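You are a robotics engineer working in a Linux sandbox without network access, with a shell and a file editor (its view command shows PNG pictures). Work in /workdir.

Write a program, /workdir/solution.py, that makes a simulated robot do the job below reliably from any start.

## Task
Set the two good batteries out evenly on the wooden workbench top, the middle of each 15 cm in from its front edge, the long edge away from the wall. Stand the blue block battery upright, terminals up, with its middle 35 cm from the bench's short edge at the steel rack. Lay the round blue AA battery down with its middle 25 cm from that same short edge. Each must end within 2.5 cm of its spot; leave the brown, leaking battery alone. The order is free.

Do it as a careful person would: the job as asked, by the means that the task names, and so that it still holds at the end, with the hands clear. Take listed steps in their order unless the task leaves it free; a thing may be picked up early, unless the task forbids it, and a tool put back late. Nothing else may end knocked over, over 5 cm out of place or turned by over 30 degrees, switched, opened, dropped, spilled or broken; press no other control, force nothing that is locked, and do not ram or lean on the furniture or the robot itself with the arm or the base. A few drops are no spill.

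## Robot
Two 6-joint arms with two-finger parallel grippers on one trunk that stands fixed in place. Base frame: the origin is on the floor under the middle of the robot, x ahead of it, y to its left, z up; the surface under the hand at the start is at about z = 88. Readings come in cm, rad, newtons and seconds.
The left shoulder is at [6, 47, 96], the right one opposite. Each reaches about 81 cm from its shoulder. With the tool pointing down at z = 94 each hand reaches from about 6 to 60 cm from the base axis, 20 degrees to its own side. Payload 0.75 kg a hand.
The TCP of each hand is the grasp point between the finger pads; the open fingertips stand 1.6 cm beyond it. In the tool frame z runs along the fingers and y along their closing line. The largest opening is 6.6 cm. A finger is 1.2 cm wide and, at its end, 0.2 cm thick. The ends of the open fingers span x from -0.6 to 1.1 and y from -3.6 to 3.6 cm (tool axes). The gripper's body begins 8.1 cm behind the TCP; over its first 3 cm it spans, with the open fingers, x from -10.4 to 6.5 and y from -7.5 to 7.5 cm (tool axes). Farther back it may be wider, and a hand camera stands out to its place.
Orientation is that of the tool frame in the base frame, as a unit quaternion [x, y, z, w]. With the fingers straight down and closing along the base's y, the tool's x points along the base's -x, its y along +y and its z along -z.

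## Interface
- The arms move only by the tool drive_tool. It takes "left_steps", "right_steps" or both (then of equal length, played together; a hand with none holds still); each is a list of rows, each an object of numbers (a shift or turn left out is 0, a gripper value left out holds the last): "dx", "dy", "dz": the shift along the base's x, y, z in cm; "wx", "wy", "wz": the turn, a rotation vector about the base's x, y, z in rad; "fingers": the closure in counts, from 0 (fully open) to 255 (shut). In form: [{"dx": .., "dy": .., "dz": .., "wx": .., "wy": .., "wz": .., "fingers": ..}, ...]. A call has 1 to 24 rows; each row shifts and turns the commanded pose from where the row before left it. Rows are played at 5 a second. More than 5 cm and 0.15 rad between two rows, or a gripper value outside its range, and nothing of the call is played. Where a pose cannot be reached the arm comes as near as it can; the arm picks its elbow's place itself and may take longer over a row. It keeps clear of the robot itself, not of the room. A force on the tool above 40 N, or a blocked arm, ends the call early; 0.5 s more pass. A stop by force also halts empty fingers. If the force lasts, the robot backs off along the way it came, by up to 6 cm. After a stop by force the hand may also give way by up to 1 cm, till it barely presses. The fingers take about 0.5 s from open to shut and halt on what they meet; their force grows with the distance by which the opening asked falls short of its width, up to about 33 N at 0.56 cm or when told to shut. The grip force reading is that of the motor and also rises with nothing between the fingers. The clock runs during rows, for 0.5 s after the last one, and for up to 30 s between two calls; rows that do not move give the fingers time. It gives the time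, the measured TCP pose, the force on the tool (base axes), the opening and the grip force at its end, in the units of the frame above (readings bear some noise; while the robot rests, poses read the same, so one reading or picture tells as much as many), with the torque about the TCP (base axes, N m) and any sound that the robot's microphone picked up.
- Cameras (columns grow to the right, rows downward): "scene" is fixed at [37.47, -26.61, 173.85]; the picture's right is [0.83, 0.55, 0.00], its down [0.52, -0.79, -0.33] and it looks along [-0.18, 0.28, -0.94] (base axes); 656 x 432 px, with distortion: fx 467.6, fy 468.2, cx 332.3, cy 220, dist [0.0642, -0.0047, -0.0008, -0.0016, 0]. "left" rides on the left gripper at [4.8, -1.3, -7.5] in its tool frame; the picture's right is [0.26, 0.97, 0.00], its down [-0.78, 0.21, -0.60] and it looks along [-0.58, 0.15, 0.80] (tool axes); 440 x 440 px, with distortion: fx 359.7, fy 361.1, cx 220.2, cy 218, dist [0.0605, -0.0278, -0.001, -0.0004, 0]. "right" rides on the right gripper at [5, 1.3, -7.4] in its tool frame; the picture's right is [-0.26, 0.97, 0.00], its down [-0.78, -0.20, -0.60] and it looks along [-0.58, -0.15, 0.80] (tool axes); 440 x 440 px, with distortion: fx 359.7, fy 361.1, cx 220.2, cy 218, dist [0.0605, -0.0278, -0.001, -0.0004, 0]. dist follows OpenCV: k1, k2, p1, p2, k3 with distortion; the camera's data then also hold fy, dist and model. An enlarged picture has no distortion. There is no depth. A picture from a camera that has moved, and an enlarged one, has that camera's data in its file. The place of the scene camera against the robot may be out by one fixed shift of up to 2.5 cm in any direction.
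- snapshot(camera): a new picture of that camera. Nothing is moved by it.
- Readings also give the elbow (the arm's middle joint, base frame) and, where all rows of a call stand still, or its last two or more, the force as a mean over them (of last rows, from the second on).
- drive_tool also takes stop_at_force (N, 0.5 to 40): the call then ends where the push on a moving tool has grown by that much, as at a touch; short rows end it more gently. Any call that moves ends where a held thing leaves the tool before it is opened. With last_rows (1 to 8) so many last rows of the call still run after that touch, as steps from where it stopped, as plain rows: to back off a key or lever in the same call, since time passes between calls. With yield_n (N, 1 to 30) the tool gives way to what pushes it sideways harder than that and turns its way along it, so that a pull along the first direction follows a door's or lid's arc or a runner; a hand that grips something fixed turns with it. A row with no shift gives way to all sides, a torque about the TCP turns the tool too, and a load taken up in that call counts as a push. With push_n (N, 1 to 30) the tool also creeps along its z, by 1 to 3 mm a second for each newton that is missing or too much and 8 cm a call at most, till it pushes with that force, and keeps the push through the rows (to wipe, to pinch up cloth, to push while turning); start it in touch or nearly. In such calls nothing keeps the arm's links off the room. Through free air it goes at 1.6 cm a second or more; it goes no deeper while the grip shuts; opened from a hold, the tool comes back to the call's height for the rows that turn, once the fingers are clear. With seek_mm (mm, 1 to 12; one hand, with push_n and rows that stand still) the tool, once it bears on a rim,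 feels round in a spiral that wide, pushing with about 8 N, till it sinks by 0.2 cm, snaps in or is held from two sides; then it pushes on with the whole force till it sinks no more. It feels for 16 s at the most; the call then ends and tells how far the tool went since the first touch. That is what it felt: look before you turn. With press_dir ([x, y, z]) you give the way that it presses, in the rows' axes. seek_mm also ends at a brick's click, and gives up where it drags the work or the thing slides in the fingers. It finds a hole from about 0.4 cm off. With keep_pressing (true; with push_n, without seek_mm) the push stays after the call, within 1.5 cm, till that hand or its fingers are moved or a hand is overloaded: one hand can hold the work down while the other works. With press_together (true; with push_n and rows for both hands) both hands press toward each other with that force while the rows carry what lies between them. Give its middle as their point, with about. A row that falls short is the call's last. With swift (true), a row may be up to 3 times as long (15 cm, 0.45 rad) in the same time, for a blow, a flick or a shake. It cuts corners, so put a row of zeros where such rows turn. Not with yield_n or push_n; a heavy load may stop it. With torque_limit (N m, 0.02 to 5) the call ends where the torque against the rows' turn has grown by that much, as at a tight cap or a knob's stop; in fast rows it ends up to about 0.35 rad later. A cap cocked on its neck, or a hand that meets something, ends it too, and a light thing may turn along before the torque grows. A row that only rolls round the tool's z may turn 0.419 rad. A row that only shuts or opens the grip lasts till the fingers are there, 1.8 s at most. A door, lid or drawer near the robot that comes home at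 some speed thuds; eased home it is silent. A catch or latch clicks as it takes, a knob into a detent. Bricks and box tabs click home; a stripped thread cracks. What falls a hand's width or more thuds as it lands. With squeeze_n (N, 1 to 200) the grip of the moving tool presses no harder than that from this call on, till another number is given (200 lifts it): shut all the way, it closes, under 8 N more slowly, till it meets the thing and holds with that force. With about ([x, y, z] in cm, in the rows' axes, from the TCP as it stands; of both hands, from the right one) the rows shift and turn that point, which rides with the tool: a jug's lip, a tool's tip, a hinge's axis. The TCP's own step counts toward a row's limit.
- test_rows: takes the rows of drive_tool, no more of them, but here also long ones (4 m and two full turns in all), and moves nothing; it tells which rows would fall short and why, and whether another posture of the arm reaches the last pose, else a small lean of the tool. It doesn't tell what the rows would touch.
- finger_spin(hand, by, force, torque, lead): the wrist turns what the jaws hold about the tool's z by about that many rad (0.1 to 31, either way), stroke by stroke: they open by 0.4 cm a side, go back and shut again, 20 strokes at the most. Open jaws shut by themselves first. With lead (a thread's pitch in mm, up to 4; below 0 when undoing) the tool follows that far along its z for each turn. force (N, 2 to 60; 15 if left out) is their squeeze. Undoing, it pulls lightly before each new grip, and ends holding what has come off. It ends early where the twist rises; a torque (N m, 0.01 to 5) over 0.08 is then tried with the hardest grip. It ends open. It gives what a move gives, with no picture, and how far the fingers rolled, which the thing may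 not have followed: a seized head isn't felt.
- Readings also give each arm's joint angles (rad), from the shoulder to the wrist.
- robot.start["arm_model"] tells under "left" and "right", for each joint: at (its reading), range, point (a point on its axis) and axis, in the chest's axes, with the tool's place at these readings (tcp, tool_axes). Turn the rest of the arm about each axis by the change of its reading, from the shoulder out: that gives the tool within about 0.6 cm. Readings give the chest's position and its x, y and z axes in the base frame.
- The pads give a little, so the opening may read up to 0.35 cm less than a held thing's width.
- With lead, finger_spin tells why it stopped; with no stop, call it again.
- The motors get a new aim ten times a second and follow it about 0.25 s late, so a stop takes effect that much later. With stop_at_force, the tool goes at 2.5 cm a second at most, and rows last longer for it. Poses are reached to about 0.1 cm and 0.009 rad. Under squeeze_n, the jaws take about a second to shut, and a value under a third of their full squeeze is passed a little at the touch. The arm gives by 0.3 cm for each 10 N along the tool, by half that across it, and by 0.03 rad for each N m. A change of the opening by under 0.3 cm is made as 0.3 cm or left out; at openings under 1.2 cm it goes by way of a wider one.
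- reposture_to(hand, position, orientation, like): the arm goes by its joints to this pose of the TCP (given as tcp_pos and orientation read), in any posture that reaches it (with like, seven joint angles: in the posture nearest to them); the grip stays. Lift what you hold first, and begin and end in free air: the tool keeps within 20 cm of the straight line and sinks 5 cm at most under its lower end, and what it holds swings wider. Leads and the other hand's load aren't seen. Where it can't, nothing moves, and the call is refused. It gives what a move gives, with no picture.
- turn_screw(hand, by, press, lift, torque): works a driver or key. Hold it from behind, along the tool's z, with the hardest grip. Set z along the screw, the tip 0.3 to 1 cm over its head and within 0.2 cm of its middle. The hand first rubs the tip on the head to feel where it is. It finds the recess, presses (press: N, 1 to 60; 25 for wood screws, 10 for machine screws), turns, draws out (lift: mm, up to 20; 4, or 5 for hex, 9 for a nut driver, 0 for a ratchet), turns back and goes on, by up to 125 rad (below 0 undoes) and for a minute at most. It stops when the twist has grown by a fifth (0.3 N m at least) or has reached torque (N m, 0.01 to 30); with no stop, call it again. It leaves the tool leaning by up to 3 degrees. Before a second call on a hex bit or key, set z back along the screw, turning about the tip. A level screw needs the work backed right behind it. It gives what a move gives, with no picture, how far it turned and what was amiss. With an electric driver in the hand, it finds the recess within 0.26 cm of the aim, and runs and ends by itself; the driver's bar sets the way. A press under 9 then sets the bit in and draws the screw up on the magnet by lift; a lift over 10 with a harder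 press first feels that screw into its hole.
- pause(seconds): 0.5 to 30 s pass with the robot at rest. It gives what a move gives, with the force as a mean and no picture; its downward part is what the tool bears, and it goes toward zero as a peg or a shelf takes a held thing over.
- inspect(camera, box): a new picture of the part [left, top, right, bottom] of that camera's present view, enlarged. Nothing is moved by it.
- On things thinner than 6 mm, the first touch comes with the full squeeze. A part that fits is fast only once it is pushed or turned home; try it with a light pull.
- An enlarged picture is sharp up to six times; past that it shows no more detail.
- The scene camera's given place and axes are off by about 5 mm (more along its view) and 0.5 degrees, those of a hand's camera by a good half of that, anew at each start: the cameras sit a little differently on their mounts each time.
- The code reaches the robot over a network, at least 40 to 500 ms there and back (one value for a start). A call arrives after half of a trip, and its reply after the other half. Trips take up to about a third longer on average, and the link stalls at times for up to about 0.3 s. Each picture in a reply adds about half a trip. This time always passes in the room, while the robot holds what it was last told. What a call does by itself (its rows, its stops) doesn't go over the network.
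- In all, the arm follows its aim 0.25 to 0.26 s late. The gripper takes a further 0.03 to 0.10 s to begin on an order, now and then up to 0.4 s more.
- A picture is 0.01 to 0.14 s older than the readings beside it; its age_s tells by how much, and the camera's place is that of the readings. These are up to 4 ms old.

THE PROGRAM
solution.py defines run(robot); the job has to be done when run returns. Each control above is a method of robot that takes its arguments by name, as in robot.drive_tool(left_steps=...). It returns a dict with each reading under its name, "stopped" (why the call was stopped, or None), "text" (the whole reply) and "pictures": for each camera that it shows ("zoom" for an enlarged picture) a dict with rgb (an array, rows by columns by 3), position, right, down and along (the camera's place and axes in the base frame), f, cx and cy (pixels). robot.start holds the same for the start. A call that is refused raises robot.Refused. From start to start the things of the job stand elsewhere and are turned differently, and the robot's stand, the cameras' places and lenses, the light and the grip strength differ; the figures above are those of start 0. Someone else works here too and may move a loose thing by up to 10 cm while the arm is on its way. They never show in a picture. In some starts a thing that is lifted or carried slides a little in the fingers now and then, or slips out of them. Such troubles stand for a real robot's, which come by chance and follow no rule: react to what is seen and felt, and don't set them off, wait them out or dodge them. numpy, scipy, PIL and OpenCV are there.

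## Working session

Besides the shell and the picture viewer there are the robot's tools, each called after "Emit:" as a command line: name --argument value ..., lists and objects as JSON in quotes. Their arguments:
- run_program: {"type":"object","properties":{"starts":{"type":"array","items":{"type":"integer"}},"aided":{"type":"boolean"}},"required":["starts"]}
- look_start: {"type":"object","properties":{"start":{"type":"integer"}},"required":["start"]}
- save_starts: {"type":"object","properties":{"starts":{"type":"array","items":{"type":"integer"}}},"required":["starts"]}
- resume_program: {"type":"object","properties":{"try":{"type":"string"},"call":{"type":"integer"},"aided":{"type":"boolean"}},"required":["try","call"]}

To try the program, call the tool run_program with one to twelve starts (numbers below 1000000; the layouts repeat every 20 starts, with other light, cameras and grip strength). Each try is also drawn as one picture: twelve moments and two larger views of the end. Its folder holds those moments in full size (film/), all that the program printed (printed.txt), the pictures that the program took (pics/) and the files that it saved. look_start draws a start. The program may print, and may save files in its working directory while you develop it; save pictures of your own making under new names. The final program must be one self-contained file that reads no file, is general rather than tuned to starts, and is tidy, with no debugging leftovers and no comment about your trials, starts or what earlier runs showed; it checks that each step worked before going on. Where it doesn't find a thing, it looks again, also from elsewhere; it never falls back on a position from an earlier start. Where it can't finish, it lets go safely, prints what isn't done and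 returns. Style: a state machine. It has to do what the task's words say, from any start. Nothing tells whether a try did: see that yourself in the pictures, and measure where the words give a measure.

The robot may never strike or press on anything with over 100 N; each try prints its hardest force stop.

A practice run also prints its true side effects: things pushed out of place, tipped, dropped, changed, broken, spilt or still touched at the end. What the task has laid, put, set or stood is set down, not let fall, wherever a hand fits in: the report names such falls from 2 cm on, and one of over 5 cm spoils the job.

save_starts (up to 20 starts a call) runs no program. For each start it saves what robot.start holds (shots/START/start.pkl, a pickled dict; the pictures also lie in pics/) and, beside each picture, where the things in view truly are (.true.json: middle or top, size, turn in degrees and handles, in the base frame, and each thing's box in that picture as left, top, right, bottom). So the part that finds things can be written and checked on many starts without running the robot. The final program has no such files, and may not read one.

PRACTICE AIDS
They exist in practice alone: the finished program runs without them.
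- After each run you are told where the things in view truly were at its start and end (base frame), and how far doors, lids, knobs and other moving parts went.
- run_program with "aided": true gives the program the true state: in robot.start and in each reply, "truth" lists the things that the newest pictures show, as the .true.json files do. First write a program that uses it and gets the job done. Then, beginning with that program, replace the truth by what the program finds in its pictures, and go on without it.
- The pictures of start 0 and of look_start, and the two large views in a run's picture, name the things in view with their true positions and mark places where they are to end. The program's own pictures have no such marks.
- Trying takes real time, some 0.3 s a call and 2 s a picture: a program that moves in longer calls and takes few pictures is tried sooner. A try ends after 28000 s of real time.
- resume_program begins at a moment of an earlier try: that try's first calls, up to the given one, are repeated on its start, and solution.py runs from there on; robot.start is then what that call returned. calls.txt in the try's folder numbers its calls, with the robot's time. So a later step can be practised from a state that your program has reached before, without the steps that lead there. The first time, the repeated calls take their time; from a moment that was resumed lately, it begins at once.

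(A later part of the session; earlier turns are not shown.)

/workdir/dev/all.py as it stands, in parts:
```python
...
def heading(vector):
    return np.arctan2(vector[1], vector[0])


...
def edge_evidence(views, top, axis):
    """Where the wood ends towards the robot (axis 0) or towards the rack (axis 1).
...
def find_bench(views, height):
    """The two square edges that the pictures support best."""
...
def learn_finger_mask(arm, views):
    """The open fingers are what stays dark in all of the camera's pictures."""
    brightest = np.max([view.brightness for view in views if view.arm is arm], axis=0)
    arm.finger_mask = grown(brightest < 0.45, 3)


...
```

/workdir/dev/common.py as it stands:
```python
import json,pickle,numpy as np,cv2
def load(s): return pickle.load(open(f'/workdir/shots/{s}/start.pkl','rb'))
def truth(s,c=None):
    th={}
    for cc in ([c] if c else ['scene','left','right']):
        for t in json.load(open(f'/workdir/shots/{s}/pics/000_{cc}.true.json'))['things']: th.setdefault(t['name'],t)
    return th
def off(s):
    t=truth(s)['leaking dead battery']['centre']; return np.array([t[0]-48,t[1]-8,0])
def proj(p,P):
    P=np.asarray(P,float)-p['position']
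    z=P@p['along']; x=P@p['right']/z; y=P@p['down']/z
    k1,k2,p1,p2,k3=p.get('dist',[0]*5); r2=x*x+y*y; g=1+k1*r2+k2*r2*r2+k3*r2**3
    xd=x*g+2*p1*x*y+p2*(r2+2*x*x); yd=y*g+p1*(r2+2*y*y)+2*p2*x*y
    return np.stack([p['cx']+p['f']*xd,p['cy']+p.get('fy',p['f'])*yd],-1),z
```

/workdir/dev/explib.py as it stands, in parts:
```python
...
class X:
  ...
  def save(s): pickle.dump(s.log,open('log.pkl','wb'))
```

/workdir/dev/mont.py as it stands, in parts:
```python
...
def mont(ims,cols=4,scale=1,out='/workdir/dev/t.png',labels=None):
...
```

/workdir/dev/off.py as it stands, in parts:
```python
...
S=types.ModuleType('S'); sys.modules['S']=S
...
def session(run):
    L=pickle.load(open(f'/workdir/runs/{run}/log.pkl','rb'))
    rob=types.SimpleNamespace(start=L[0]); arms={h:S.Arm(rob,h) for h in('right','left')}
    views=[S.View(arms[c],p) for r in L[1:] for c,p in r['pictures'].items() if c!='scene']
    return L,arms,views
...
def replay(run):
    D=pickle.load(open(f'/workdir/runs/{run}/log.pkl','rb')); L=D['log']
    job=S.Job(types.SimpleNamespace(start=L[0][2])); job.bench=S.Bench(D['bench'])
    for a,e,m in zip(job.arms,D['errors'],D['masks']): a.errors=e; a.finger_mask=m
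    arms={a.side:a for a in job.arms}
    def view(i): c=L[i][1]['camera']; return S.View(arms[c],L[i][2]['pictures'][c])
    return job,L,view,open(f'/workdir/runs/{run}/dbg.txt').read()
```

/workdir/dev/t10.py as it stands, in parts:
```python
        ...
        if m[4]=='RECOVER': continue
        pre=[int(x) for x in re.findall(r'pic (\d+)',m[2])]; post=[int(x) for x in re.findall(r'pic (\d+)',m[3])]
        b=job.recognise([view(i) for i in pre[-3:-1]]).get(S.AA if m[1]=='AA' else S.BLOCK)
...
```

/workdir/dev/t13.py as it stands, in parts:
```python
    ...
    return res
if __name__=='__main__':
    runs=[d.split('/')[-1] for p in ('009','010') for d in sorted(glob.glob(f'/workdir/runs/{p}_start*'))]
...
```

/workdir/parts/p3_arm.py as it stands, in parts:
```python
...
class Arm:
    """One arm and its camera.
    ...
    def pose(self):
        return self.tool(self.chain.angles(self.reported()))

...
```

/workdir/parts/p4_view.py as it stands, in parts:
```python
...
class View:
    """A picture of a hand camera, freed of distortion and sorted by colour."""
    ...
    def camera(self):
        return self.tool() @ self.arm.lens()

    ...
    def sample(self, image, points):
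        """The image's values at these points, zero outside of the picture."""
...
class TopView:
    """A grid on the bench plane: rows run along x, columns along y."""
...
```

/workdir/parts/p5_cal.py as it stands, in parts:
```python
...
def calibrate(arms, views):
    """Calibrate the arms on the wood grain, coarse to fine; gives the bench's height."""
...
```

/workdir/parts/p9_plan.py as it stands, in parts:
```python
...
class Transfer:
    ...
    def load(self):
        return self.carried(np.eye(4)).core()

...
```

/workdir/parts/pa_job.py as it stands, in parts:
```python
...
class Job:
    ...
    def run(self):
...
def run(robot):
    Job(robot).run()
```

Emit:
run_program --starts '[1020,1021,1022,1023,1024,1025,1026,1027,1028,1029,1030,1031]'

```text
start 1020: the program ran to its end; ended at 236 s after 127 calls; force stops 0; side effects: none; picture: runs/012_start1020/film.png
truly, at the start (base frame, cm): block battery middle [40.7, 10.2, 90.4], turned 112.0 degrees; workbench top top [52.6, 45.0, 88.0], turned -90.0 degrees; aa battery middle [30.3, -29.5, 88.7], turned -30.0 degrees; leaking dead battery middle [48.0, 8.0, 88.7], turned -90.0 degrees; insulating tape middle [35.6, 31.0, 88.9], turned -90.0 degrees; desk lamp middle [58.7, -21.0, 110.8], turned -110.0 degrees; desk lamp switch middle [63.8, -27.9, 90.2], slid to -0.0 (shut 0.0, open 0.2); battery bin middle [67.6, 18.0, 94.2], turned -90.0 degrees
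truly, at the end (base frame, cm): block battery middle [37.2, 0.4, 90.4], turned 104.0 degrees; workbench top top [52.6, 45.0, 88.0], turned -90.0 degrees; aa battery middle [36.9, -9.6, 88.7], turned -75.0 degrees; insulating tape middle [35.6, 31.0, 88.9], turned -90.0 degrees; kitchen scale tare button middle [31.0, 51.5, 89.9], slid to -0.0 (shut 0.0, open 0.2); leaking dead battery middle [48.0, 8.0, 88.7], turned -90.0 degrees; kitchen scale middle [39.6, 57.0, 88.9], turned -90.0 degrees; desk lamp middle [58.7, -21.0, 110.8], turned -110.0 degrees
truly, parts that move: desk lamp switch slides from 0 (shut) to 2 (open) mm: -0 at the start, -0 to -0 on the way, -0 at the end; kitchen scale tare button slides from 0 (shut) to 2 (open) mm: -0 at the start, -0 to -0 on the way, -0 at the end; radio tuning knob turns from 0 (shut) to 270 (open) degrees: 0 at the start, 0 to 0 on the way, 0 at the end; radio volume knob turns from 0 (shut) to 270 (open) degrees: 0 at the start, 0 to 0 on the way, 0 at the end
APPROACH: the AA battery is not where it was
The AA battery is in its place.
The block battery is in its place.

start 1021: the program ran to its end; ended at 217 s after 120 calls; force stops 0; side effects: none; picture: runs/012_start1021/film.png
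truly, at the start (base frame, cm): block battery middle [44.7, 24.8, 90.4], turned -76.0 degrees; aa battery middle [37.1, -22.8, 88.7], turned -30.0 degrees; sponge middle [37.6, 87.0, 89.6]; kitchen scale middle [44.6, 57.0, 88.9], turned -90.0 degrees; kitchen scale tare button middle [36.0, 51.5, 89.9], slid to -0.0 (shut 0.0, open 0.2); leaking dead battery middle [53.0, 8.0, 88.7], turned -90.0 degrees; insulating tape middle [40.6, 31.0, 88.9], turned -90.0 degrees; desk lamp middle [63.7, -21.0, 110.8], turned -110.0 degrees
truly, at the end (base frame, cm): block battery middle [42.2, 0.8, 90.4], turned -61.0 degrees; workbench top top [57.6, 45.0, 88.0], turned -90.0 degrees; aa battery middle [42.3, -9.5, 88.7], turned -16.0 degrees; insulating tape middle [40.6, 31.0, 88.9], turned -90.0 degrees; kitchen scale tare button middle [36.0, 51.5, 89.9], slid to -0.0 (shut 0.0, open 0.2); leaking dead battery middle [53.0, 8.0, 88.7], turned -90.0 degrees; right workbench drawer middle [45.3, 9.6, 75.8], slid to 0.0 (shut 0.0, open 38.5); kitchen scale middle [44.6, 57.0, 88.9], turned -90.0 degrees
truly, parts that move: kitchen scale tare button slides from 0 (shut) to 2 (open) mm: -0 at the start, -0 to -0 on the way, -0 at the end; right workbench drawer slides from 0 (shut) to 385 (open) mm: 0 at the start, 0 to 0 on the way, 0 at the end; desk lamp switch slides from 0 (shut) to 2 (open) mm: -0 at the start, -0 to -0 on the way, -0 at the end
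The AA battery is in its place.
The block battery is in its place.

start 1022: the program ran to its end; ended at 205 s after 122 calls; force stops 0; side effects: none; picture: runs/012_start1022/film.png
truly, at the start (base frame, cm): block battery middle [29.8, 11.5, 90.4], turned 87.0 degrees; aa battery middle [29.2, -25.2, 88.7], turned -30.0 degrees; leaking dead battery middle [48.0, 3.0, 88.7], turned -90.0 degrees; insulating tape middle [35.6, 26.0, 88.9], turned -90.0 degrees; desk lamp middle [58.7, -26.0, 110.8], turned -110.0 degrees; desk lamp switch middle [63.8, -32.9, 90.2], slid to -0.0 (shut 0.0, open 0.2); battery bin middle [67.6, 13.0, 94.2], turned -90.0 degrees
truly, at the end (base frame, cm): block battery middle [37.5, -4.6, 90.4], turned 119.0 degrees; workbench top top [52.6, 40.0, 88.0], turned -90.0 degrees; aa battery middle [37.7, -14.4, 88.7], turned -15.0 degrees; insulating tape middle [35.6, 26.0, 88.9], turned -90.0 degrees; kitchen scale tare button middle [31.0, 46.5, 89.9], slid to -0.0 (shut 0.0, open 0.2); kitchen scale middle [39.6, 52.0, 88.9], turned -90.0 degrees; leaking dead battery middle [48.0, 3.0, 88.7], turned -90.0 degrees; desk lamp middle [58.7, -26.0, 110.8], turned -110.0 degrees
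truly, parts that move: desk lamp switch slides from 0 (shut) to 2 (open) mm: -0 at the start, -0 to -0 on the way, -0 at the end; kitchen scale tare button slides from 0 (shut) to 2 (open) mm: -0 at the start, -0 to -0 on the way, -0 at the end; right workbench drawer slides from 0 (shut) to 385 (open) mm: 0 at the start, 0 to 0 on the way, 0 at the end
The AA battery is in its place.
The block battery is in its place.

start 1023: the program ran to its end; ended at 189 s after 121 calls; force stops 0; side effects: none; picture: runs/012_start1023/film.png
truly, at the start (base frame, cm): block battery middle [36.9, 20.2, 90.4], turned 61.0 degrees; workbench top top [52.6, 45.0, 88.0], turned -90.0 degrees; aa battery middle [31.5, -27.1, 88.7], turned -30.0 degrees; leaking dead battery middle [48.0, 8.0, 88.7], turned -90.0 degrees; insulating tape middle [35.6, 31.0, 88.9], turned -90.0 degrees; desk lamp middle [58.7, -21.0, 110.8], turned -110.0 degrees; desk lamp switch middle [63.8, -27.9, 90.2], slid to -0.0 (shut 0.0, open 0.2); kitchen scale tare button middle [31.0, 51.5, 89.9], slid to -0.0 (shut 0.0, open 0.2); battery bin middle [67.6, 18.0, 94.2], turned -90.0 degrees
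truly, at the end (base frame, cm): block battery middle [37.2, 0.7, 90.4], turned 45.0 degrees; workbench top top [52.6, 45.0, 88.0], turned -90.0 degrees; aa battery middle [37.3, -9.5, 88.7], turned -15.0 degrees; insulating tape middle [35.6, 31.0, 88.9], turned -90.0 degrees; kitchen scale tare button middle [31.0, 51.5, 89.9], slid to -0.0 (shut 0.0, open 0.2); leaking dead battery middle [48.0, 8.0, 88.7], turned -90.0 degrees; kitchen scale middle [39.6, 57.0, 88.9], turned -90.0 degrees; desk lamp middle [58.7, -21.0, 110.8], turned -110.0 degrees
truly, parts that move: desk lamp switch slides from 0 (shut) to 2 (open) mm: -0 at the start, -0 to -0 on the way, -0 at the end; kitchen scale tare button slides from 0 (shut) to 2 (open) mm: -0 at the start, -0 to -0 on the way, -0 at the end; radio tuning knob turns from 0 (shut) to 270 (open) degrees: 0 at the start, 0 to 0 on the way, 0 at the end; radio volume knob turns from 0 (shut) to 270 (open) degrees: 0 at the start, 0 to 0 on the way, 0 at the end
The AA battery is in its place.
The block battery is in its place.

start 1024: the program ran to its end; ended at 197 s after 118 calls; force stops 0; side effects: none; picture: runs/012_start1024/film.png
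truly, at the start (base frame, cm): block battery middle [30.9, 10.8, 90.4], turned 121.0 degrees; workbench top top [52.6, 45.0, 88.0], turned -90.0 degrees; aa battery middle [30.7, -23.1, 88.7], turned -30.0 degrees; leaking dead battery middle [48.0, 8.0, 88.7], turned -90.0 degrees; insulating tape middle [35.6, 31.0, 88.9], turned -90.0 degrees; right workbench drawer middle [40.3, 9.6, 75.8], slid to 0.0 (shut 0.0, open 38.5); desk lamp middle [58.7, -21.0, 110.8], turned -110.0 degrees; desk lamp switch middle [63.8, -27.9, 90.2], slid to -0.0 (shut 0.0, open 0.2); battery bin middle [67.6, 18.0, 94.2], turned -90.0 degrees
truly, at the end (base frame, cm): block battery middle [37.3, 0.6, 90.4], turned 121.0 degrees; workbench top top [52.6, 45.0, 88.0], turned -90.0 degrees; aa battery middle [37.4, -9.5, 88.7], turned -14.0 degrees; insulating tape middle [35.6, 31.0, 88.9], turned -90.0 degrees; leaking dead battery middle [48.0, 8.0, 88.7], turned -90.0 degrees; right workbench drawer middle [40.3, 9.6, 75.8], slid to 0.0 (shut 0.0, open 38.5); desk lamp middle [58.7, -21.0, 110.8], turned -110.0 degrees
truly, parts that move: right workbench drawer slides from 0 (shut) to 385 (open) mm: 0 at the start, 0 to 0 on the way, 0 at the end; desk lamp switch slides from 0 (shut) to 2 (open) mm: -0 at the start, -0 to -0 on the way, -0 at the end
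The AA battery is in its place.
The block battery is in its place.

start 1025: the program ran to its end; ended at 223 s after 119 calls; force stops 0; side effects: none; picture: runs/012_start1025/film.png
truly, at the start (base frame, cm): block battery middle [40.9, 15.7, 90.4], turned -32.0 degrees; workbench top top [52.6, 45.0, 88.0], turned -90.0 degrees; aa battery middle [34.4, -24.6, 88.7], turned -30.0 degrees; leaking dead battery middle [48.0, 8.0, 88.7], turned -90.0 degrees; insulating tape middle [35.6, 31.0, 88.9], turned -90.0 degrees; desk lamp middle [58.6, -20.6, 110.8], turned -113.0 degrees; desk lamp switch middle [63.4, -27.7, 90.2], slid to -0.0 (shut 0.0, open 0.2); kitchen scale tare button middle [31.0, 51.5, 89.9], slid to -0.0 (shut 0.0, open 0.2); battery bin middle [67.6, 18.0, 94.2], turned -90.0 degrees
truly, at the end (base frame, cm): block battery middle [37.4, 0.7, 90.4], turned -44.0 degrees; workbench top top [52.6, 45.0, 88.0], turned -90.0 degrees; aa battery middle [37.3, -9.8, 88.7], turned -14.0 degrees; insulating tape middle [35.6, 31.0, 88.9], turned -90.0 degrees; kitchen scale tare button middle [31.0, 51.5, 89.9], slid to -0.0 (shut 0.0, open 0.2); leaking dead battery middle [48.0, 8.0, 88.7], turned -90.0 degrees; kitchen scale middle [39.6, 57.0, 88.9], turned -90.0 degrees; desk lamp middle [58.6, -20.6, 110.8], turned -113.0 degrees; desk lamp switch middle [63.4, -27.7, 90.2], slid to -0.0 (shut 0.0, open 0.2)
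truly, parts that move: desk lamp switch slides from 0 (shut) to 2 (open) mm: -0 at the start, -0 to -0 on the way, -0 at the end; kitchen scale tare button slides from 0 (shut) to 2 (open) mm: -0 at the start, -0 to -0 on the way, -0 at the end; right workbench drawer slides from 0 (shut) to 385 (open) mm: 0 at the start, 0 to 0 on the way, 0 at the end; radio tuning knob turns from 0 (shut) to 270 (open) degrees: 0 at the start, 0 to 0 on the way, 0 at the end; radio volume knob turns from 0 (shut) to 270 (open) degrees: 0 at the start, 0 to 0 on the way, 0 at the end
The AA battery is in its place.
The block battery is in its place.

start 1026: the program ran to its end; ended at 213 s after 128 calls; force stops 0; side effects: none; picture: runs/012_start1026/film.png
truly, at the start (base frame, cm): block battery middle [45.8, 20.3, 90.4], turned -47.0 degrees; workbench top top [52.6, 40.0, 88.0], turned -90.0 degrees; aa battery middle [28.1, -19.3, 88.7], turned -30.0 degrees; leaking dead battery middle [48.0, 3.0, 88.7], turned -90.0 degrees; insulating tape middle [35.6, 26.0, 88.9], turned -90.0 degrees; desk lamp middle [58.7, -26.0, 110.8], turned -110.0 degrees; desk lamp switch middle [63.8, -32.9, 90.2], slid to -0.0 (shut 0.0, open 0.2); battery bin middle [67.6, 13.0, 94.2], turned -90.0 degrees; kitchen scale tare button middle [31.0, 46.5, 89.9], slid to -0.0 (shut 0.0, open 0.2)
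truly, at the end (base frame, cm): block battery middle [37.2, -4.0, 90.4], turned -75.0 degrees; workbench top top [52.6, 40.0, 88.0], turned -90.0 degrees; aa battery middle [37.6, -14.5, 88.7], turned -60.0 degrees; insulating tape middle [35.6, 26.0, 88.9], turned -90.0 degrees; kitchen scale tare button middle [31.0, 46.5, 89.9], slid to -0.0 (shut 0.0, open 0.2); kitchen scale middle [39.6, 52.0, 88.9], turned -90.0 degrees; leaking dead battery middle [48.0, 3.0, 88.7], turned -90.0 degrees; right workbench drawer middle [40.3, 4.6, 75.8], slid to 0.0 (shut 0.0, open 38.5); desk lamp middle [58.7, -26.0, 110.8], turned -110.0 degrees
truly, parts that move: desk lamp switch slides from 0 (shut) to 2 (open) mm: -0 at the start, -0 to -0 on the way, -0 at the end; kitchen scale tare button slides from 0 (shut) to 2 (open) mm: -0 at the start, -0 to -0 on the way, -0 at the end; right workbench drawer slides from 0 (shut) to 385 (open) mm: 0 at the start, 0 to 0 on the way, 0 at the end
APPROACH: the AA battery is not where it was
The AA battery is in its place.
The block battery is in its place.

start 1027: the program ran to its end; ended at 225 s after 138 calls; force stops 0; side effects: none; picture: runs/012_start1027/film.png
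truly, at the start (base frame, cm): block battery middle [50.4, 13.5, 90.4], turned -29.0 degrees; workbench top top [57.6, 40.0, 88.0], turned -90.0 degrees; aa battery middle [37.6, -32.5, 88.7], turned -30.0 degrees; kitchen scale middle [44.6, 52.0, 88.9], turned -90.0 degrees; sponge middle [37.6, 82.0, 89.6]; desk lamp middle [63.7, -26.0, 110.8], turned -110.0 degrees; desk lamp switch middle [68.8, -32.9, 90.2], slid to -0.0 (shut 0.0, open 0.2); leaking dead battery middle [53.0, 3.0, 88.7], turned -90.0 degrees; insulating tape middle [40.6, 26.0, 88.9], turned -90.0 degrees
truly, at the end (base frame, cm): block battery middle [42.6, -4.6, 90.4], turned -45.0 degrees; workbench top top [57.6, 40.0, 88.0], turned -90.0 degrees; aa battery middle [42.5, -13.7, 88.7], turned 0.0 degrees; insulating tape middle [40.6, 26.0, 88.9], turned -90.0 degrees; kitchen scale middle [44.6, 52.0, 88.9], turned -90.0 degrees; leaking dead battery middle [53.0, 3.0, 88.7], turned -90.0 degrees; right workbench drawer middle [45.3, 4.6, 75.8], slid to 0.0 (shut 0.0, open 38.5)
truly, parts that move: desk lamp switch slides from 0 (shut) to 2 (open) mm: -0 at the start, -0 to -0 on the way, -0 at the end; right workbench drawer slides from 0 (shut) to 385 (open) mm: 0 at the start, 0 to 0 on the way, 0 at the end; kitchen scale tare button slides from 0 (shut) to 2 (open) mm: -0 at the start, -0 to -0 on the way, -0 at the end; radio tuning knob turns from 0 (shut) to 270 (open) degrees: 0 at the start, 0 to 0 on the way, 0 at the end; radio volume knob turns from 0 (shut) to 270 (open) degrees: 0 at the start, 0 to 0 on the way, 0 at the end
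GRIP: the AA battery is not between the fingers
The AA battery is in its place.
The block battery is in its place.

start 1028: the program ran to its end; ended at 234 s after 126 calls; force stops 0; side effects: none; picture: runs/012_start1028/film.png
truly, at the start (base frame, cm): block battery middle [34.9, 18.7, 90.4], turned -35.0 degrees; workbench top top [57.6, 50.0, 88.0], turned -90.0 degrees; aa battery middle [29.0, -22.5, 88.7], turned -30.0 degrees; leaking dead battery middle [53.0, 13.0, 88.7], turned -90.0 degrees; insulating tape middle [40.6, 36.0, 88.9], turned -90.0 degrees; right workbench drawer middle [45.3, 14.6, 75.8], slid to 0.0 (shut 0.0, open 38.5); desk lamp middle [63.7, -16.0, 110.8], turned -110.0 degrees; desk lamp switch middle [68.8, -22.9, 90.2], slid to -0.0 (shut 0.0, open 0.2)
truly, at the end (base frame, cm): block battery middle [37.4, 5.7, 90.4], turned -45.0 degrees; workbench top top [57.6, 50.0, 88.0], turned -90.0 degrees; aa battery middle [36.7, -3.9, 88.7], turned 63.0 degrees; insulating tape middle [40.6, 36.0, 88.9], turned -90.0 degrees; leaking dead battery middle [53.0, 13.0, 88.7], turned -90.0 degrees; kitchen scale tare button middle [36.0, 56.5, 89.9], slid to -0.0 (shut 0.0, open 0.2); right workbench drawer middle [45.3, 14.6, 75.8], slid to 0.0 (shut 0.0, open 38.5)
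truly, parts that move: right workbench drawer slides from 0 (shut) to 385 (open) mm: 0 at the start, 0 to 0 on the way, 0 at the end; desk lamp switch slides from 0 (shut) to 2 (open) mm: -0 at the start, -0 to -0 on the way, -0 at the end; kitchen scale tare button slides from 0 (shut) to 2 (open) mm: -0 at the start, -0 to -0 on the way, -0 at the end
APPROACH: the AA battery is not where it was
The block battery slid in the fingers.
The AA battery is in its place.
The block battery is in its place.

start 1029: the program ran to its end; ended at 177 s after 117 calls; force stops 0; side effects: none; picture: runs/012_start1029/film.png
truly, at the start (base frame, cm): block battery middle [42.5, 20.1, 90.4], turned 88.0 degrees; aa battery middle [29.3, -19.9, 88.7], turned -30.0 degrees; leaking dead battery middle [48.0, 13.0, 88.7], turned -90.0 degrees; insulating tape middle [35.6, 36.0, 88.9], turned -90.0 degrees; desk lamp middle [58.7, -16.0, 110.8], turned -110.0 degrees; desk lamp switch middle [63.8, -22.9, 90.2], slid to -0.0 (shut 0.0, open 0.2)
truly, at the end (base frame, cm): block battery middle [37.4, 5.7, 90.4], turned 75.0 degrees; aa battery middle [37.4, -4.1, 88.7], turned -15.0 degrees; insulating tape middle [35.6, 36.0, 88.9], turned -90.0 degrees; leaking dead battery middle [48.0, 13.0, 88.7], turned -90.0 degrees; right workbench drawer middle [40.3, 14.6, 75.8], slid to 0.0 (shut 0.0, open 38.5); desk lamp middle [58.7, -16.0, 110.8], turned -110.0 degrees
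truly, parts that move: desk lamp switch slides from 0 (shut) to 2 (open) mm: -0 at the start, -0 to -0 on the way, -0 at the end; right workbench drawer slides from 0 (shut) to 385 (open) mm: 0 at the start, 0 to 0 on the way, 0 at the end
The AA battery is in its place.
The block battery is in its place.

start 1030: the program ran to its end; ended at 187 s after 124 calls; force stops 0; side effects: none; picture: runs/012_start1030/film.png
truly, at the start (base frame, cm): block battery middle [37.9, 19.3, 90.4], turned -178.0 degrees; aa battery middle [24.8, -9.2, 88.7], turned -30.0 degrees; insulating tape middle [35.6, 31.0, 88.9], turned -90.0 degrees; leaking dead battery middle [48.0, 8.0, 88.7], turned -90.0 degrees; desk lamp middle [58.7, -21.0, 110.8], turned -110.0 degrees; battery bin middle [67.6, 18.0, 94.2], turned -90.0 degrees
truly, at the end (base frame, cm): block battery middle [37.3, 0.8, 90.4], turned 165.0 degrees; workbench top top [52.6, 45.0, 88.0], turned -90.0 degrees; aa battery middle [37.3, -9.3, 88.7], turned -30.0 degrees; insulating tape middle [35.6, 31.0, 88.9], turned -90.0 degrees; leaking dead battery middle [48.0, 8.0, 88.7], turned -90.0 degrees; right workbench drawer middle [40.3, 9.6, 75.8], slid to 0.0 (shut 0.0, open 38.5); kitchen scale middle [39.6, 57.0, 88.9], turned -90.0 degrees; desk lamp middle [58.7, -21.0, 110.8], turned -110.0 degrees
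truly, parts that move: desk lamp switch slides from 0 (shut) to 2 (open) mm: -0 at the start, -0 to -0 on the way, -0 at the end; kitchen scale tare button slides from 0 (shut) to 2 (open) mm: -0 at the start, -0 to -0 on the way, -0 at the end; right workbench drawer slides from 0 (shut) to 385 (open) mm: 0 at the start, 0 to 0 on the way, 0 at the end; radio tuning knob turns from 0 (shut) to 270 (open) degrees: 0 at the start, 0 to 0 on the way, 0 at the end; radio volume knob turns from 0 (shut) to 270 (open) degrees: 0 at the start, 0 to 0 on the way, 0 at the end
APPROACH: the AA battery is not where it was
The AA battery is in its place.
The block battery is in its place.

start 1031: the program ran to its end; ended at 191 s after 125 calls; force stops 0; side effects: none; picture: runs/012_start1031/film.png
truly, at the start (base frame, cm): block battery middle [41.9, 20.7, 90.4], turned 14.0 degrees; aa battery middle [33.7, -7.8, 88.7], turned -30.0 degrees; insulating tape middle [40.6, 31.0, 88.9], turned -90.0 degrees; leaking dead battery middle [53.0, 8.0, 88.7], turned -90.0 degrees; desk lamp middle [63.7, -21.0, 110.8], turned -110.0 degrees
truly, at the end (base frame, cm): block battery middle [42.4, 0.5, 90.4], turned -45.0 degrees; workbench top top [57.6, 45.0, 88.0], turned -90.0 degrees; aa battery middle [42.3, -9.5, 88.7], turned 0.0 degrees; insulating tape middle [40.6, 31.0, 88.9], turned -90.0 degrees; kitchen scale tare button middle [36.0, 51.5, 89.9], slid to -0.0 (shut 0.0, open 0.2); leaking dead battery middle [53.0, 8.0, 88.7], turned -90.0 degrees; right workbench drawer middle [45.3, 9.6, 75.8], slid to 0.0 (shut 0.0, open 38.5); kitchen scale middle [44.6, 57.0, 88.9], turned -90.0 degrees
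truly, parts that move: kitchen scale tare button slides from 0 (shut) to 2 (open) mm: -0 at the start, -0 to -0 on the way, -0 at the end; right workbench drawer slides from 0 (shut) to 385 (open) mm: 0 at the start, 0 to 0 on the way, 0 at the end; desk lamp switch slides from 0 (shut) to 2 (open) mm: -0 at the start, -0 to -0 on the way, -0 at the end; radio tuning knob turns from 0 (shut) to 270 (open) degrees: 0 at the start, 0 to 0 on the way, 0 at the end; radio volume knob turns from 0 (shut) to 270 (open) degrees: 0 at the start, 0 to 0 on the way, 0 at the end
APPROACH: the AA battery is not where it was
The AA battery is in its place.
The block battery is in its place.
```

```bash
cd /workdir && ls runs/012_start1028 runs/012_start1028/pics | head -40; cat runs/012_start1028/pics/$(ls runs/012_start1028/pics | grep json | sed -n 5p) | head -c 900; cat dev/mont.py
```

```text
runs/012_start1028:
calls.txt
film
film.png
pics
printed.txt
solution.py

runs/012_start1028/pics:
000_left.json
000_left.png
000_right.json
000_right.png
000_scene.json
000_scene.png
010_right.json
010_right.png
013_right.json
013_right.png
015_right.json
015_right.png
018_right.json
018_right.png
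020_right.json
020_right.png
023_right.json
023_right.png
026_right.json
026_right.png
028_right.json
028_right.png
031_right.json
031_right.png
033_right.json
033_right.png
036_left.json
036_left.png
038_left.json
038_left.png
041_left.json
{"position": [10.95, -22.54, 126.16], "right": [-0.0003, 0.983, 0.1833], "down": [0.1604, -0.1809, 0.9704], "along": [0.9871, 0.0298, -0.1576], "f": 359.7, "cx": 220.2, "cy": 218.0, "fy": 361.1, "dist": [0.0605, -0.0278, -0.001, -0.0004, 0], "model": "radial", "age_s": 0.056}import sys,numpy as np,cv2
from PIL import Image
def mont(ims,cols=4,scale=1,out='/workdir/dev/t.png',labels=None):
    h=max(i.shape[0] for i in ims); w=max(i.shape[1] for i in ims); rows=-(-len(ims)//cols)
    M=np.zeros((rows*h,cols*w,3),'u1')
    for k,i in enumerate(ims):
        if i.ndim==2: i=np.dstack([i]*3)
        M[k//cols*h:k//cols*h+i.shape[0],k%cols*w:k%cols*w+i.shape[1]]=i
        if labels: cv2.putText(M,str(labels[k]),(k%cols*w+3,k//cols*h+int(16/scale)),0,.5/scale,(255,0,255),max(1,int(1.5/scale)))
    if scale!=1: M=cv2.resize(M,None,fx=scale,fy=scale,interpolation=cv2.INTER_AREA)
    Image.fromarray(M).save(out)
```

View /workdir/runs/012_start1028/film.png

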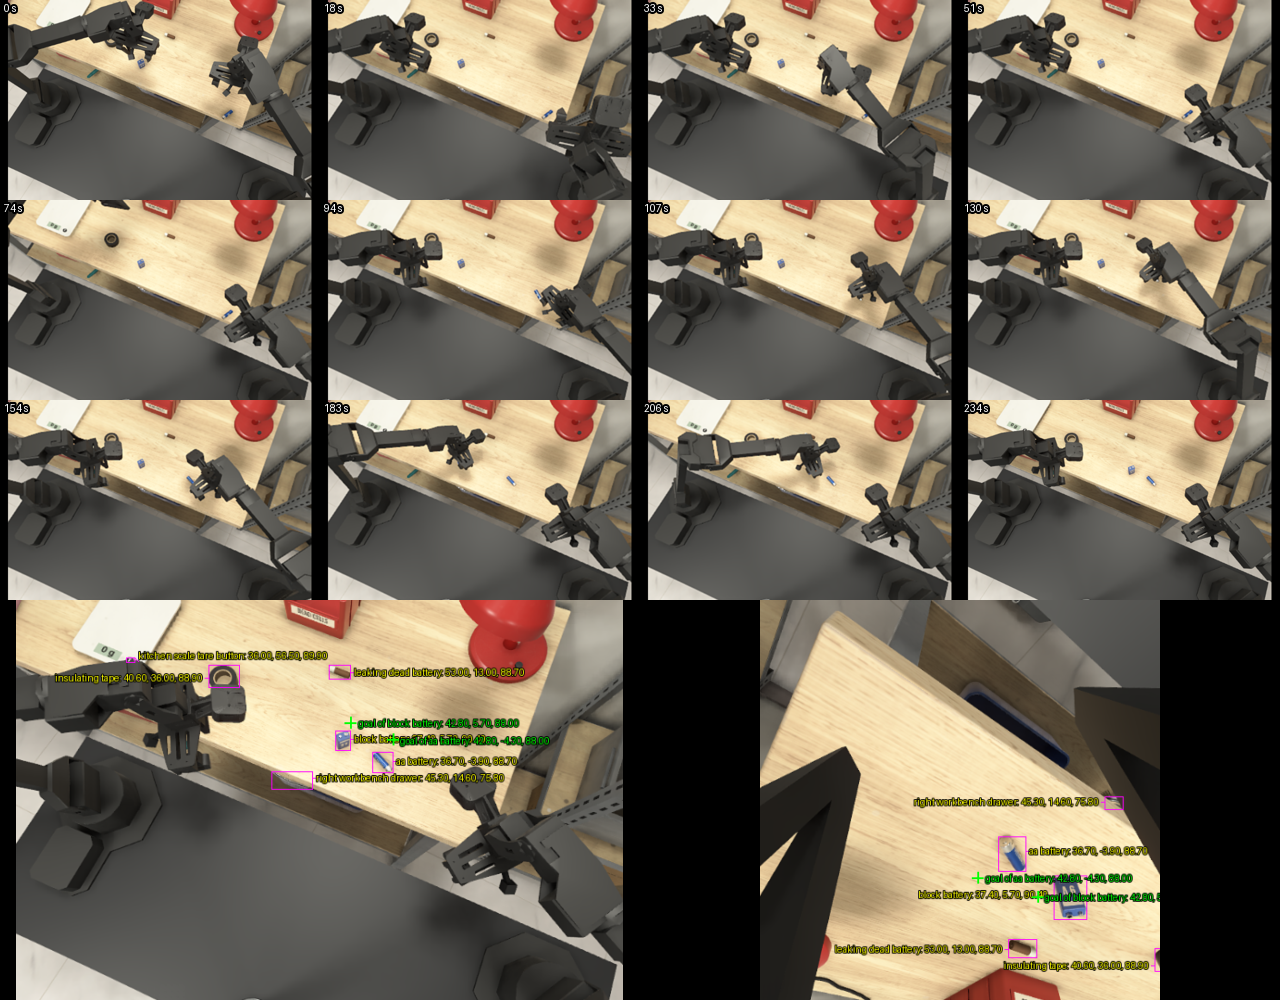

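Emit:
save_starts --starts '[1020,1021,1022,1023,1024,1025,1026,1027,1028,1029,1030,1031]'

```text
shots/1020: start.pkl, pics/000_scene.true.json, pics/000_right.true.json, pics/000_left.true.json
shots/1021: start.pkl, pics/000_scene.true.json, pics/000_right.true.json, pics/000_left.true.json
shots/1022: start.pkl, pics/000_scene.true.json, pics/000_right.true.json, pics/000_left.true.json
shots/1023: start.pkl, pics/000_scene.true.json, pics/000_right.true.json, pics/000_left.true.json
shots/1024: start.pkl, pics/000_scene.true.json, pics/000_right.true.json, pics/000_left.true.json
shots/1025: start.pkl, pics/000_scene.true.json, pics/000_right.true.json, pics/000_left.true.json
shots/1026: start.pkl, pics/000_scene.true.json, pics/000_right.true.json, pics/000_left.true.json
shots/1027: start.pkl, pics/000_scene.true.json, pics/000_right.true.json, pics/000_left.true.json
shots/1028: start.pkl, pics/000_scene.true.json, pics/000_right.true.json, pics/000_left.true.json
shots/1029: start.pkl, pics/000_scene.true.json, pics/000_right.true.json, pics/000_left.true.json
shots/1030: start.pkl, pics/000_scene.true.json, pics/000_right.true.json, pics/000_left.true.json
shots/1031: start.pkl, pics/000_scene.true.json, pics/000_right.true.json, pics/000_left.true.json
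```

```bash
cd /workdir/dev && cat > surv.py <<'EOF'
from off import *
import json,cv2
from PIL import Image
def survey(run):
    """arms, views, height of a run's (last complete) survey; cached calibration"""
    d=f'/workdir/runs/{run}'; s=int(run.split('start')[-1])
    if os.path.exists(d+'/log.pkl'):
        job,L,view,txt=replay(run)
        pics=[int(x) for x in re.findall(r'  pic (\d+)',txt.split('\nbench')[0])][-19:]
        return job.arms,[view(i) for i in pics],job.bench.height
    start=pickle.load(open(f'/workdir/shots/{s}/start.pkl','rb'))
    arms={h:S.Arm(types.SimpleNamespace(start=start),h) for h in('right','left')}
    views=[]
    for f in [f for f in sorted(glob.glob(d+'/pics/*.json')) if '/000_' not in f][:19]:
        p=json.load(open(f)); p['rgb']=np.array(Image.open(f[:-4]+'png').convert('RGB'))
        views.append(S.View(arms[f[:-5].split('_')[-1]],p))
    arms=list(arms.values())
    for a in arms: S.learn_finger_mask(a,views)
    c=f'/workdir/dev/cal_{run}.pkl'
    if not os.path.exists(c):
        h=S.calibrate(arms,views); pickle.dump((h,[a.errors for a in arms]),open(c,'wb'))
    h,e=pickle.load(open(c,'rb'))
    for a,x in zip(arms,e): a.errors=x
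    return arms,views,h
if __name__=='__main__':
    arms,views,h=survey(sys.argv[1]); b=S.find_bench(views,h); print(h,b.pose[:3,3],np.degrees(S.heading(b.pose[:3,0])))
    print([v.camera()[0,3].round(1) for v in views])
    top=S.TopView(h,0.1); ev=S.edge_evidence(views,top,0)
    ims=[v.rgb.clip(0,255).astype('u1') for v in views]
    mont(ims,7,0.45,labels=range(19))
    a=np.array(Image.open('t.png')); e=np.dstack([(ev[:330]*90).clip(0,255).astype('u1')]*3)
    M=np.zeros((a.shape[0]+330,a.shape[1],3),'u1'); M[:a.shape[0]]=a; M[a.shape[0]:,:1000]=e; Image.fromarray(M).save('t.png')
EOF
sleep 20; python surv.py 012_start1028
```

```text
88.0096027403504 [ 22.26 -29.71  88.01] -1.049999999999967
[np.float64(16.3), np.float64(12.3), np.float64(14.8), np.float64(23.4), np.float64(31.1), np.float64(32.4), np.float64(23.2), np.float64(22.9), np.float64(21.0), np.float64(17.9), np.float64(17.6), np.float64(27.7), np.float64(21.1), np.float64(25.3), np.float64(25.0), np.float64(31.8), np.float64(38.6), np.float64(17.7), np.float64(17.2)]
```

View /workdir/dev/t.png

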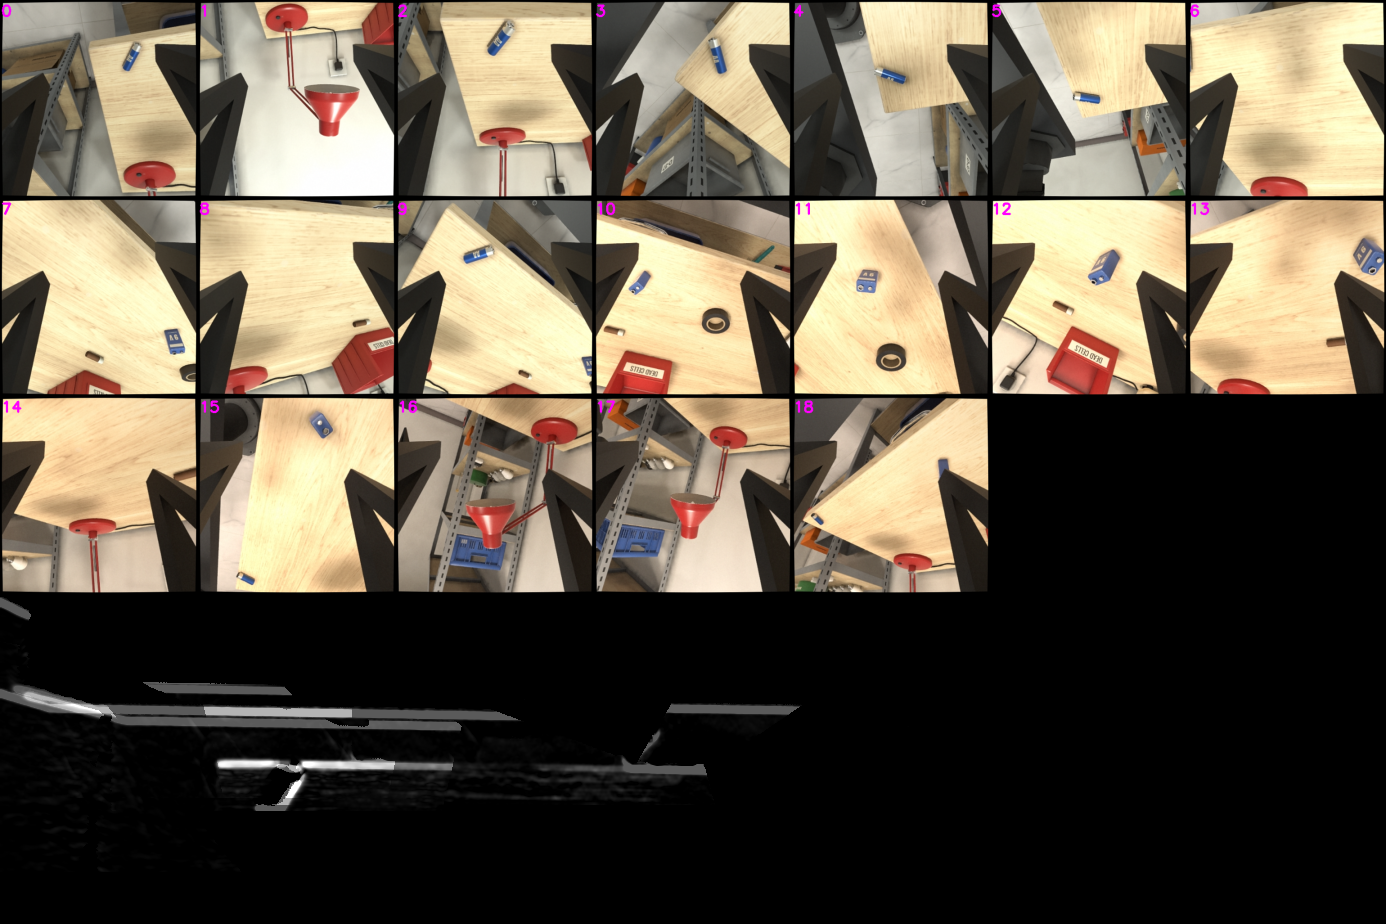

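Emit:
save_starts --starts '[2000,2001,2002,2003,2004,2005,2006,2007,2008,2009,2010,2011,2012,2013,2014,2015,2016,2017,2018,2019]'

```text
shots/2000: start.pkl, pics/000_scene.true.json, pics/000_right.true.json, pics/000_left.true.json
shots/2001: start.pkl, pics/000_scene.true.json, pics/000_right.true.json, pics/000_left.true.json
shots/2002: start.pkl, pics/000_scene.true.json, pics/000_right.true.json, pics/000_left.true.json
shots/2003: start.pkl, pics/000_scene.true.json, pics/000_right.true.json, pics/000_left.true.json
shots/2004: start.pkl, pics/000_scene.true.json, pics/000_right.true.json, pics/000_left.true.json
shots/2005: start.pkl, pics/000_scene.true.json, pics/000_right.true.json, pics/000_left.true.json
shots/2006: start.pkl, pics/000_scene.true.json, pics/000_right.true.json, pics/000_left.true.json
shots/2007: start.pkl, pics/000_scene.true.json, pics/000_right.true.json, pics/000_left.true.json
shots/2008: start.pkl, pics/000_scene.true.json, pics/000_right.true.json, pics/000_left.true.json
shots/2009: start.pkl, pics/000_scene.true.json, pics/000_right.true.json, pics/000_left.true.json
shots/2010: start.pkl, pics/000_scene.true.json, pics/000_right.true.json, pics/000_left.true.json
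shots/2011: start.pkl, pics/000_scene.true.json, pics/000_right.true.json, pics/000_left.true.json
shots/2012: start.pkl, pics/000_scene.true.json, pics/000_right.true.json, pics/000_left.true.json
shots/2013: start.pkl, pics/000_scene.true.json, pics/000_right.true.json, pics/000_left.true.json
shots/2014: start.pkl, pics/000_scene.true.json, pics/000_right.true.json, pics/000_left.true.json
shots/2015: start.pkl, pics/000_scene.true.json, pics/000_right.true.json, pics/000_left.true.json
shots/2016: start.pkl, pics/000_scene.true.json, pics/000_right.true.json, pics/000_left.true.json
shots/2017: start.pkl, pics/000_scene.true.json, pics/000_right.true.json, pics/000_left.true.json
shots/2018: start.pkl, pics/000_scene.true.json, pics/000_right.true.json, pics/000_left.true.json
shots/2019: start.pkl, pics/000_scene.true.json, pics/000_right.true.json, pics/000_left.true.json
```

Emit:
save_starts --starts '[3100,3101,3102,3103,3104,3105,3106,3107,3108,3109,3110,3111,3112,3113,3114,3115,3116,3117,3118,3119]'

```text
shots/3100: start.pkl, pics/000_scene.true.json, pics/000_right.true.json, pics/000_left.true.json
shots/3101: start.pkl, pics/000_scene.true.json, pics/000_right.true.json, pics/000_left.true.json
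shots/3102: start.pkl, pics/000_scene.true.json, pics/000_right.true.json, pics/000_left.true.json
shots/3103: start.pkl, pics/000_scene.true.json, pics/000_right.true.json, pics/000_left.true.json
shots/3104: start.pkl, pics/000_scene.true.json, pics/000_right.true.json, pics/000_left.true.json
shots/3105: start.pkl, pics/000_scene.true.json, pics/000_right.true.json, pics/000_left.true.json
shots/3106: start.pkl, pics/000_scene.true.json, pics/000_right.true.json, pics/000_left.true.json
shots/3107: start.pkl, pics/000_scene.true.json, pics/000_right.true.json, pics/000_left.true.json
shots/3108: start.pkl, pics/000_scene.true.json, pics/000_right.true.json, pics/000_left.true.json
shots/3109: start.pkl, pics/000_scene.true.json, pics/000_right.true.json, pics/000_left.true.json
shots/3110: start.pkl, pics/000_scene.true.json, pics/000_right.true.json, pics/000_left.true.json
shots/3111: start.pkl, pics/000_scene.true.json, pics/000_right.true.json, pics/000_left.true.json
shots/3112: start.pkl, pics/000_scene.true.json, pics/000_right.true.json, pics/000_left.true.json
shots/3113: start.pkl, pics/000_scene.true.json, pics/000_right.true.json, pics/000_left.true.json
shots/3114: start.pkl, pics/000_scene.true.json, pics/000_right.true.json, pics/000_left.true.json
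shots/3115: start.pkl, pics/000_scene.true.json, pics/000_right.true.json, pics/000_left.true.json
shots/3116: start.pkl, pics/000_scene.true.json, pics/000_right.true.json, pics/000_left.true.json
shots/3117: start.pkl, pics/000_scene.true.json, pics/000_right.true.json, pics/000_left.true.json
shots/3118: start.pkl, pics/000_scene.true.json, pics/000_right.true.json, pics/000_left.true.json
shots/3119: start.pkl, pics/000_scene.true.json, pics/000_right.true.json, pics/000_left.true.json
```

Emit:
save_starts --starts '[54200,54201,54202,54203,54204,54205,54206,54207,54208,54209,54210,54211,54212,54213,54214,54215,54216,54217,54218,54219]'

```text
shots/54200: start.pkl, pics/000_scene.true.json, pics/000_right.true.json, pics/000_left.true.json
shots/54201: start.pkl, pics/000_scene.true.json, pics/000_right.true.json, pics/000_left.true.json
shots/54202: start.pkl, pics/000_scene.true.json, pics/000_right.true.json, pics/000_left.true.json
shots/54203: start.pkl, pics/000_scene.true.json, pics/000_right.true.json, pics/000_left.true.json
shots/54204: start.pkl, pics/000_scene.true.json, pics/000_right.true.json, pics/000_left.true.json
shots/54205: start.pkl, pics/000_scene.true.json, pics/000_right.true.json, pics/000_left.true.json
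shots/54206: start.pkl, pics/000_scene.true.json, pics/000_right.true.json, pics/000_left.true.json
shots/54207: start.pkl, pics/000_scene.true.json, pics/000_right.true.json, pics/000_left.true.json
shots/54208: start.pkl, pics/000_scene.true.json, pics/000_right.true.json, pics/000_left.true.json
shots/54209: start.pkl, pics/000_scene.true.json, pics/000_right.true.json, pics/000_left.true.json
shots/54210: start.pkl, pics/000_scene.true.json, pics/000_right.true.json, pics/000_left.true.json
shots/54211: start.pkl, pics/000_scene.true.json, pics/000_right.true.json, pics/000_left.true.json
shots/54212: start.pkl, pics/000_scene.true.json, pics/000_right.true.json, pics/000_left.true.json
shots/54213: start.pkl, pics/000_scene.true.json, pics/000_right.true.json, pics/000_left.true.json
shots/54214: start.pkl, pics/000_scene.true.json, pics/000_right.true.json, pics/000_left.true.json
shots/54215: start.pkl, pics/000_scene.true.json, pics/000_right.true.json, pics/000_left.true.json
shots/54216: start.pkl, pics/000_scene.true.json, pics/000_right.true.json, pics/000_left.true.json
shots/54217: start.pkl, pics/000_scene.true.json, pics/000_right.true.json, pics/000_left.true.json
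shots/54218: start.pkl, pics/000_scene.true.json, pics/000_right.true.json, pics/000_left.true.json
shots/54219: start.pkl, pics/000_scene.true.json, pics/000_right.true.json, pics/000_left.true.json
```

```bash
cd /workdir/dev && cat common.py | head -20; cat > t14.py <<'EOF'
from off import *
import cv2
rows=[]
for d in sorted(glob.glob('/workdir/shots/*'),key=lambda d:int(d.split('/')[-1])):
    s=int(d.split('/')[-1]); st=pickle.load(open(d+'/start.pkl','rb'))
    for h in('right','left'):
        a=S.Arm(types.SimpleNamespace(start=st),h); v=S.View(a,st['pictures'][h])
        P=np.mgrid[30:52:.4,-22:28:.4,88:89].reshape(3,-1).T
        c=v.sample(v.rgb,P); c=c[c[:,0]>0.6*np.percentile(v.rgb[...,0],90)]
        if len(c)<200: print('few',s,h,len(c)); continue
        m=np.median(c,0); w=(c[:,0]-c[:,2])/(c[:,0]+c[:,2]+30)
        rows.append((s,h=='left',*m,np.median(w),np.percentile(w,3),m[0]/m[1],(c[:,0]>=252).mean(),(v.rgb[...,0]-cv2.GaussianBlur(v.rgb[...,0],(0,0),1)).std()))
R=np.array(rows,float); np.set_printoptions(precision=3)
print(len(R)); print('R G B warmth w3 r/g sat noise')
for q in(0,5,25,50,75,95,100): print(q,np.percentile(R[:,2:],q,axis=0))
o=np.argsort(R[:,5]); print(R[o[:6]]); print(R[o[-6:]]); print(R[R[:,0]==1028]); print(R[np.argsort(R[:,2])[:4]])
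ims=[];lab=[]
for k in list(o[:5])+list(o[-5:])+list(np.argsort(R[:,2])[:3])+list(np.argsort(R[:,8])[-2:]):
    s,h=int(R[k,0]),['right','left'][int(R[k,1])]; ims.append(pickle.load(open(f'/workdir/shots/{s}/start.pkl','rb'))['pictures'][h]['rgb']); lab.append(f'{s}{h[0]}')
mont(ims,5,.5,labels=lab)
EOF
python t14.py
```

```text
import json,pickle,numpy as np,cv2
def load(s): return pickle.load(open(f'/workdir/shots/{s}/start.pkl','rb'))
def truth(s,c=None):
    th={}
    for cc in ([c] if c else ['scene','left','right']):
        for t in json.load(open(f'/workdir/shots/{s}/pics/000_{cc}.true.json'))['things']: th.setdefault(t['name'],t)
    return th
def off(s):
    t=truth(s)['leaking dead battery']['centre']; return np.array([t[0]-48,t[1]-8,0])
def proj(p,P):
    P=np.asarray(P,float)-p['position']
    z=P@p['along']; x=P@p['right']/z; y=P@p['down']/z
    k1,k2,p1,p2,k3=p.get('dist',[0]*5); r2=x*x+y*y; g=1+k1*r2+k2*r2*r2+k3*r2**3
    xd=x*g+2*p1*x*y+p2*(r2+2*x*x); yd=y*g+p1*(r2+2*y*y)+2*p2*x*y
    return np.stack([p['cx']+p['f']*xd,p['cy']+p.get('fy',p['f'])*yd],-1),z
few 1 left 0
few 7 left 0
few 15 left 0
few 18 left 0
few 1021 left 0
few 1027 left 0
few 2007 left 0
few 2012 left 0
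few 3107 left 0
few 3109 left 0
few 3118 left 0
few 54201 left 0
few 54207 left 0
few 54209 left 0
few 54210 left 0
few 54218 left 0
168
R G B warmth w3 r/g sat noise
0 [119.578 103.875  82.352   0.055  -0.      1.      0.      3.635]
5 [180.524 156.926 123.093   0.099   0.048   1.034   0.      4.735]
25 [208.314 185.882 146.762   0.131   0.092   1.092   0.      5.488]
50 [223.531 196.837 156.239   0.154   0.122   1.122   0.      6.043]
75 [242.874 218.006 175.456   0.172   0.143   1.148   0.198   6.596]
95 [254.573 245.736 200.99    0.204   0.167   1.184   0.797   7.342]
100 [254.938 254.871 226.428   0.224   0.202   1.238   0.972   8.153]
[[2014.       1.     254.938  254.871  226.428    0.055    0.       1.       0.972    7.2  ]
 [2005.       1.     254.883  254.562  225.01     0.057    0.009    1.001    0.951    7.186]
 [2005.       0.     254.707  254.188  219.156    0.069   -0.       1.002    0.835    7.234]
 [2016.       1.     251.247  240.969  211.047    0.081    0.035    1.043    0.468    6.368]
 [2004.       1.     163.263  154.365  135.872    0.084    0.061    1.058    0.       4.451]
 [2006.       0.     254.839  254.508  212.498    0.085    0.025    1.001    0.917    7.029]]
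[[ 2015.        0.      227.433   195.75    143.516     0.209     0.177     1.162     0.134     5.932]
 [ 2010.        0.      180.186   152.096   112.617     0.21      0.187     1.185     0.        5.06 ]
 [    5.        0.      210.078   177.41    132.        0.211     0.183     1.184     0.008     5.386]
 [54200.        0.      227.977   190.653   143.273     0.213     0.19      1.196     0.087     5.625]
 [   12.        0.      235.041   196.839   144.        0.221     0.17      1.194     0.272     6.661]
 [54212.        0.      208.      168.      126.094     0.224     0.202     1.238     0.        5.919]]
[[1028.       0.     213.189  191.813  149.393    0.163    0.119    1.111    0.       5.768]
 [1028.       1.     253.361  226.155  174.984    0.17     0.121    1.12     0.609    6.964]]
[[ 1022.        0.      119.578   103.875    82.352     0.159     0.136     1.151     0.        3.635]
 [54205.        0.      161.285   137.396   104.66      0.191     0.166     1.174     0.        4.881]
 [ 2004.        1.      163.263   154.365   135.872     0.084     0.061     1.058     0.        4.451]
 [ 2000.        0.      163.887   142.031   113.903     0.163     0.144     1.154     0.        4.769]]
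```

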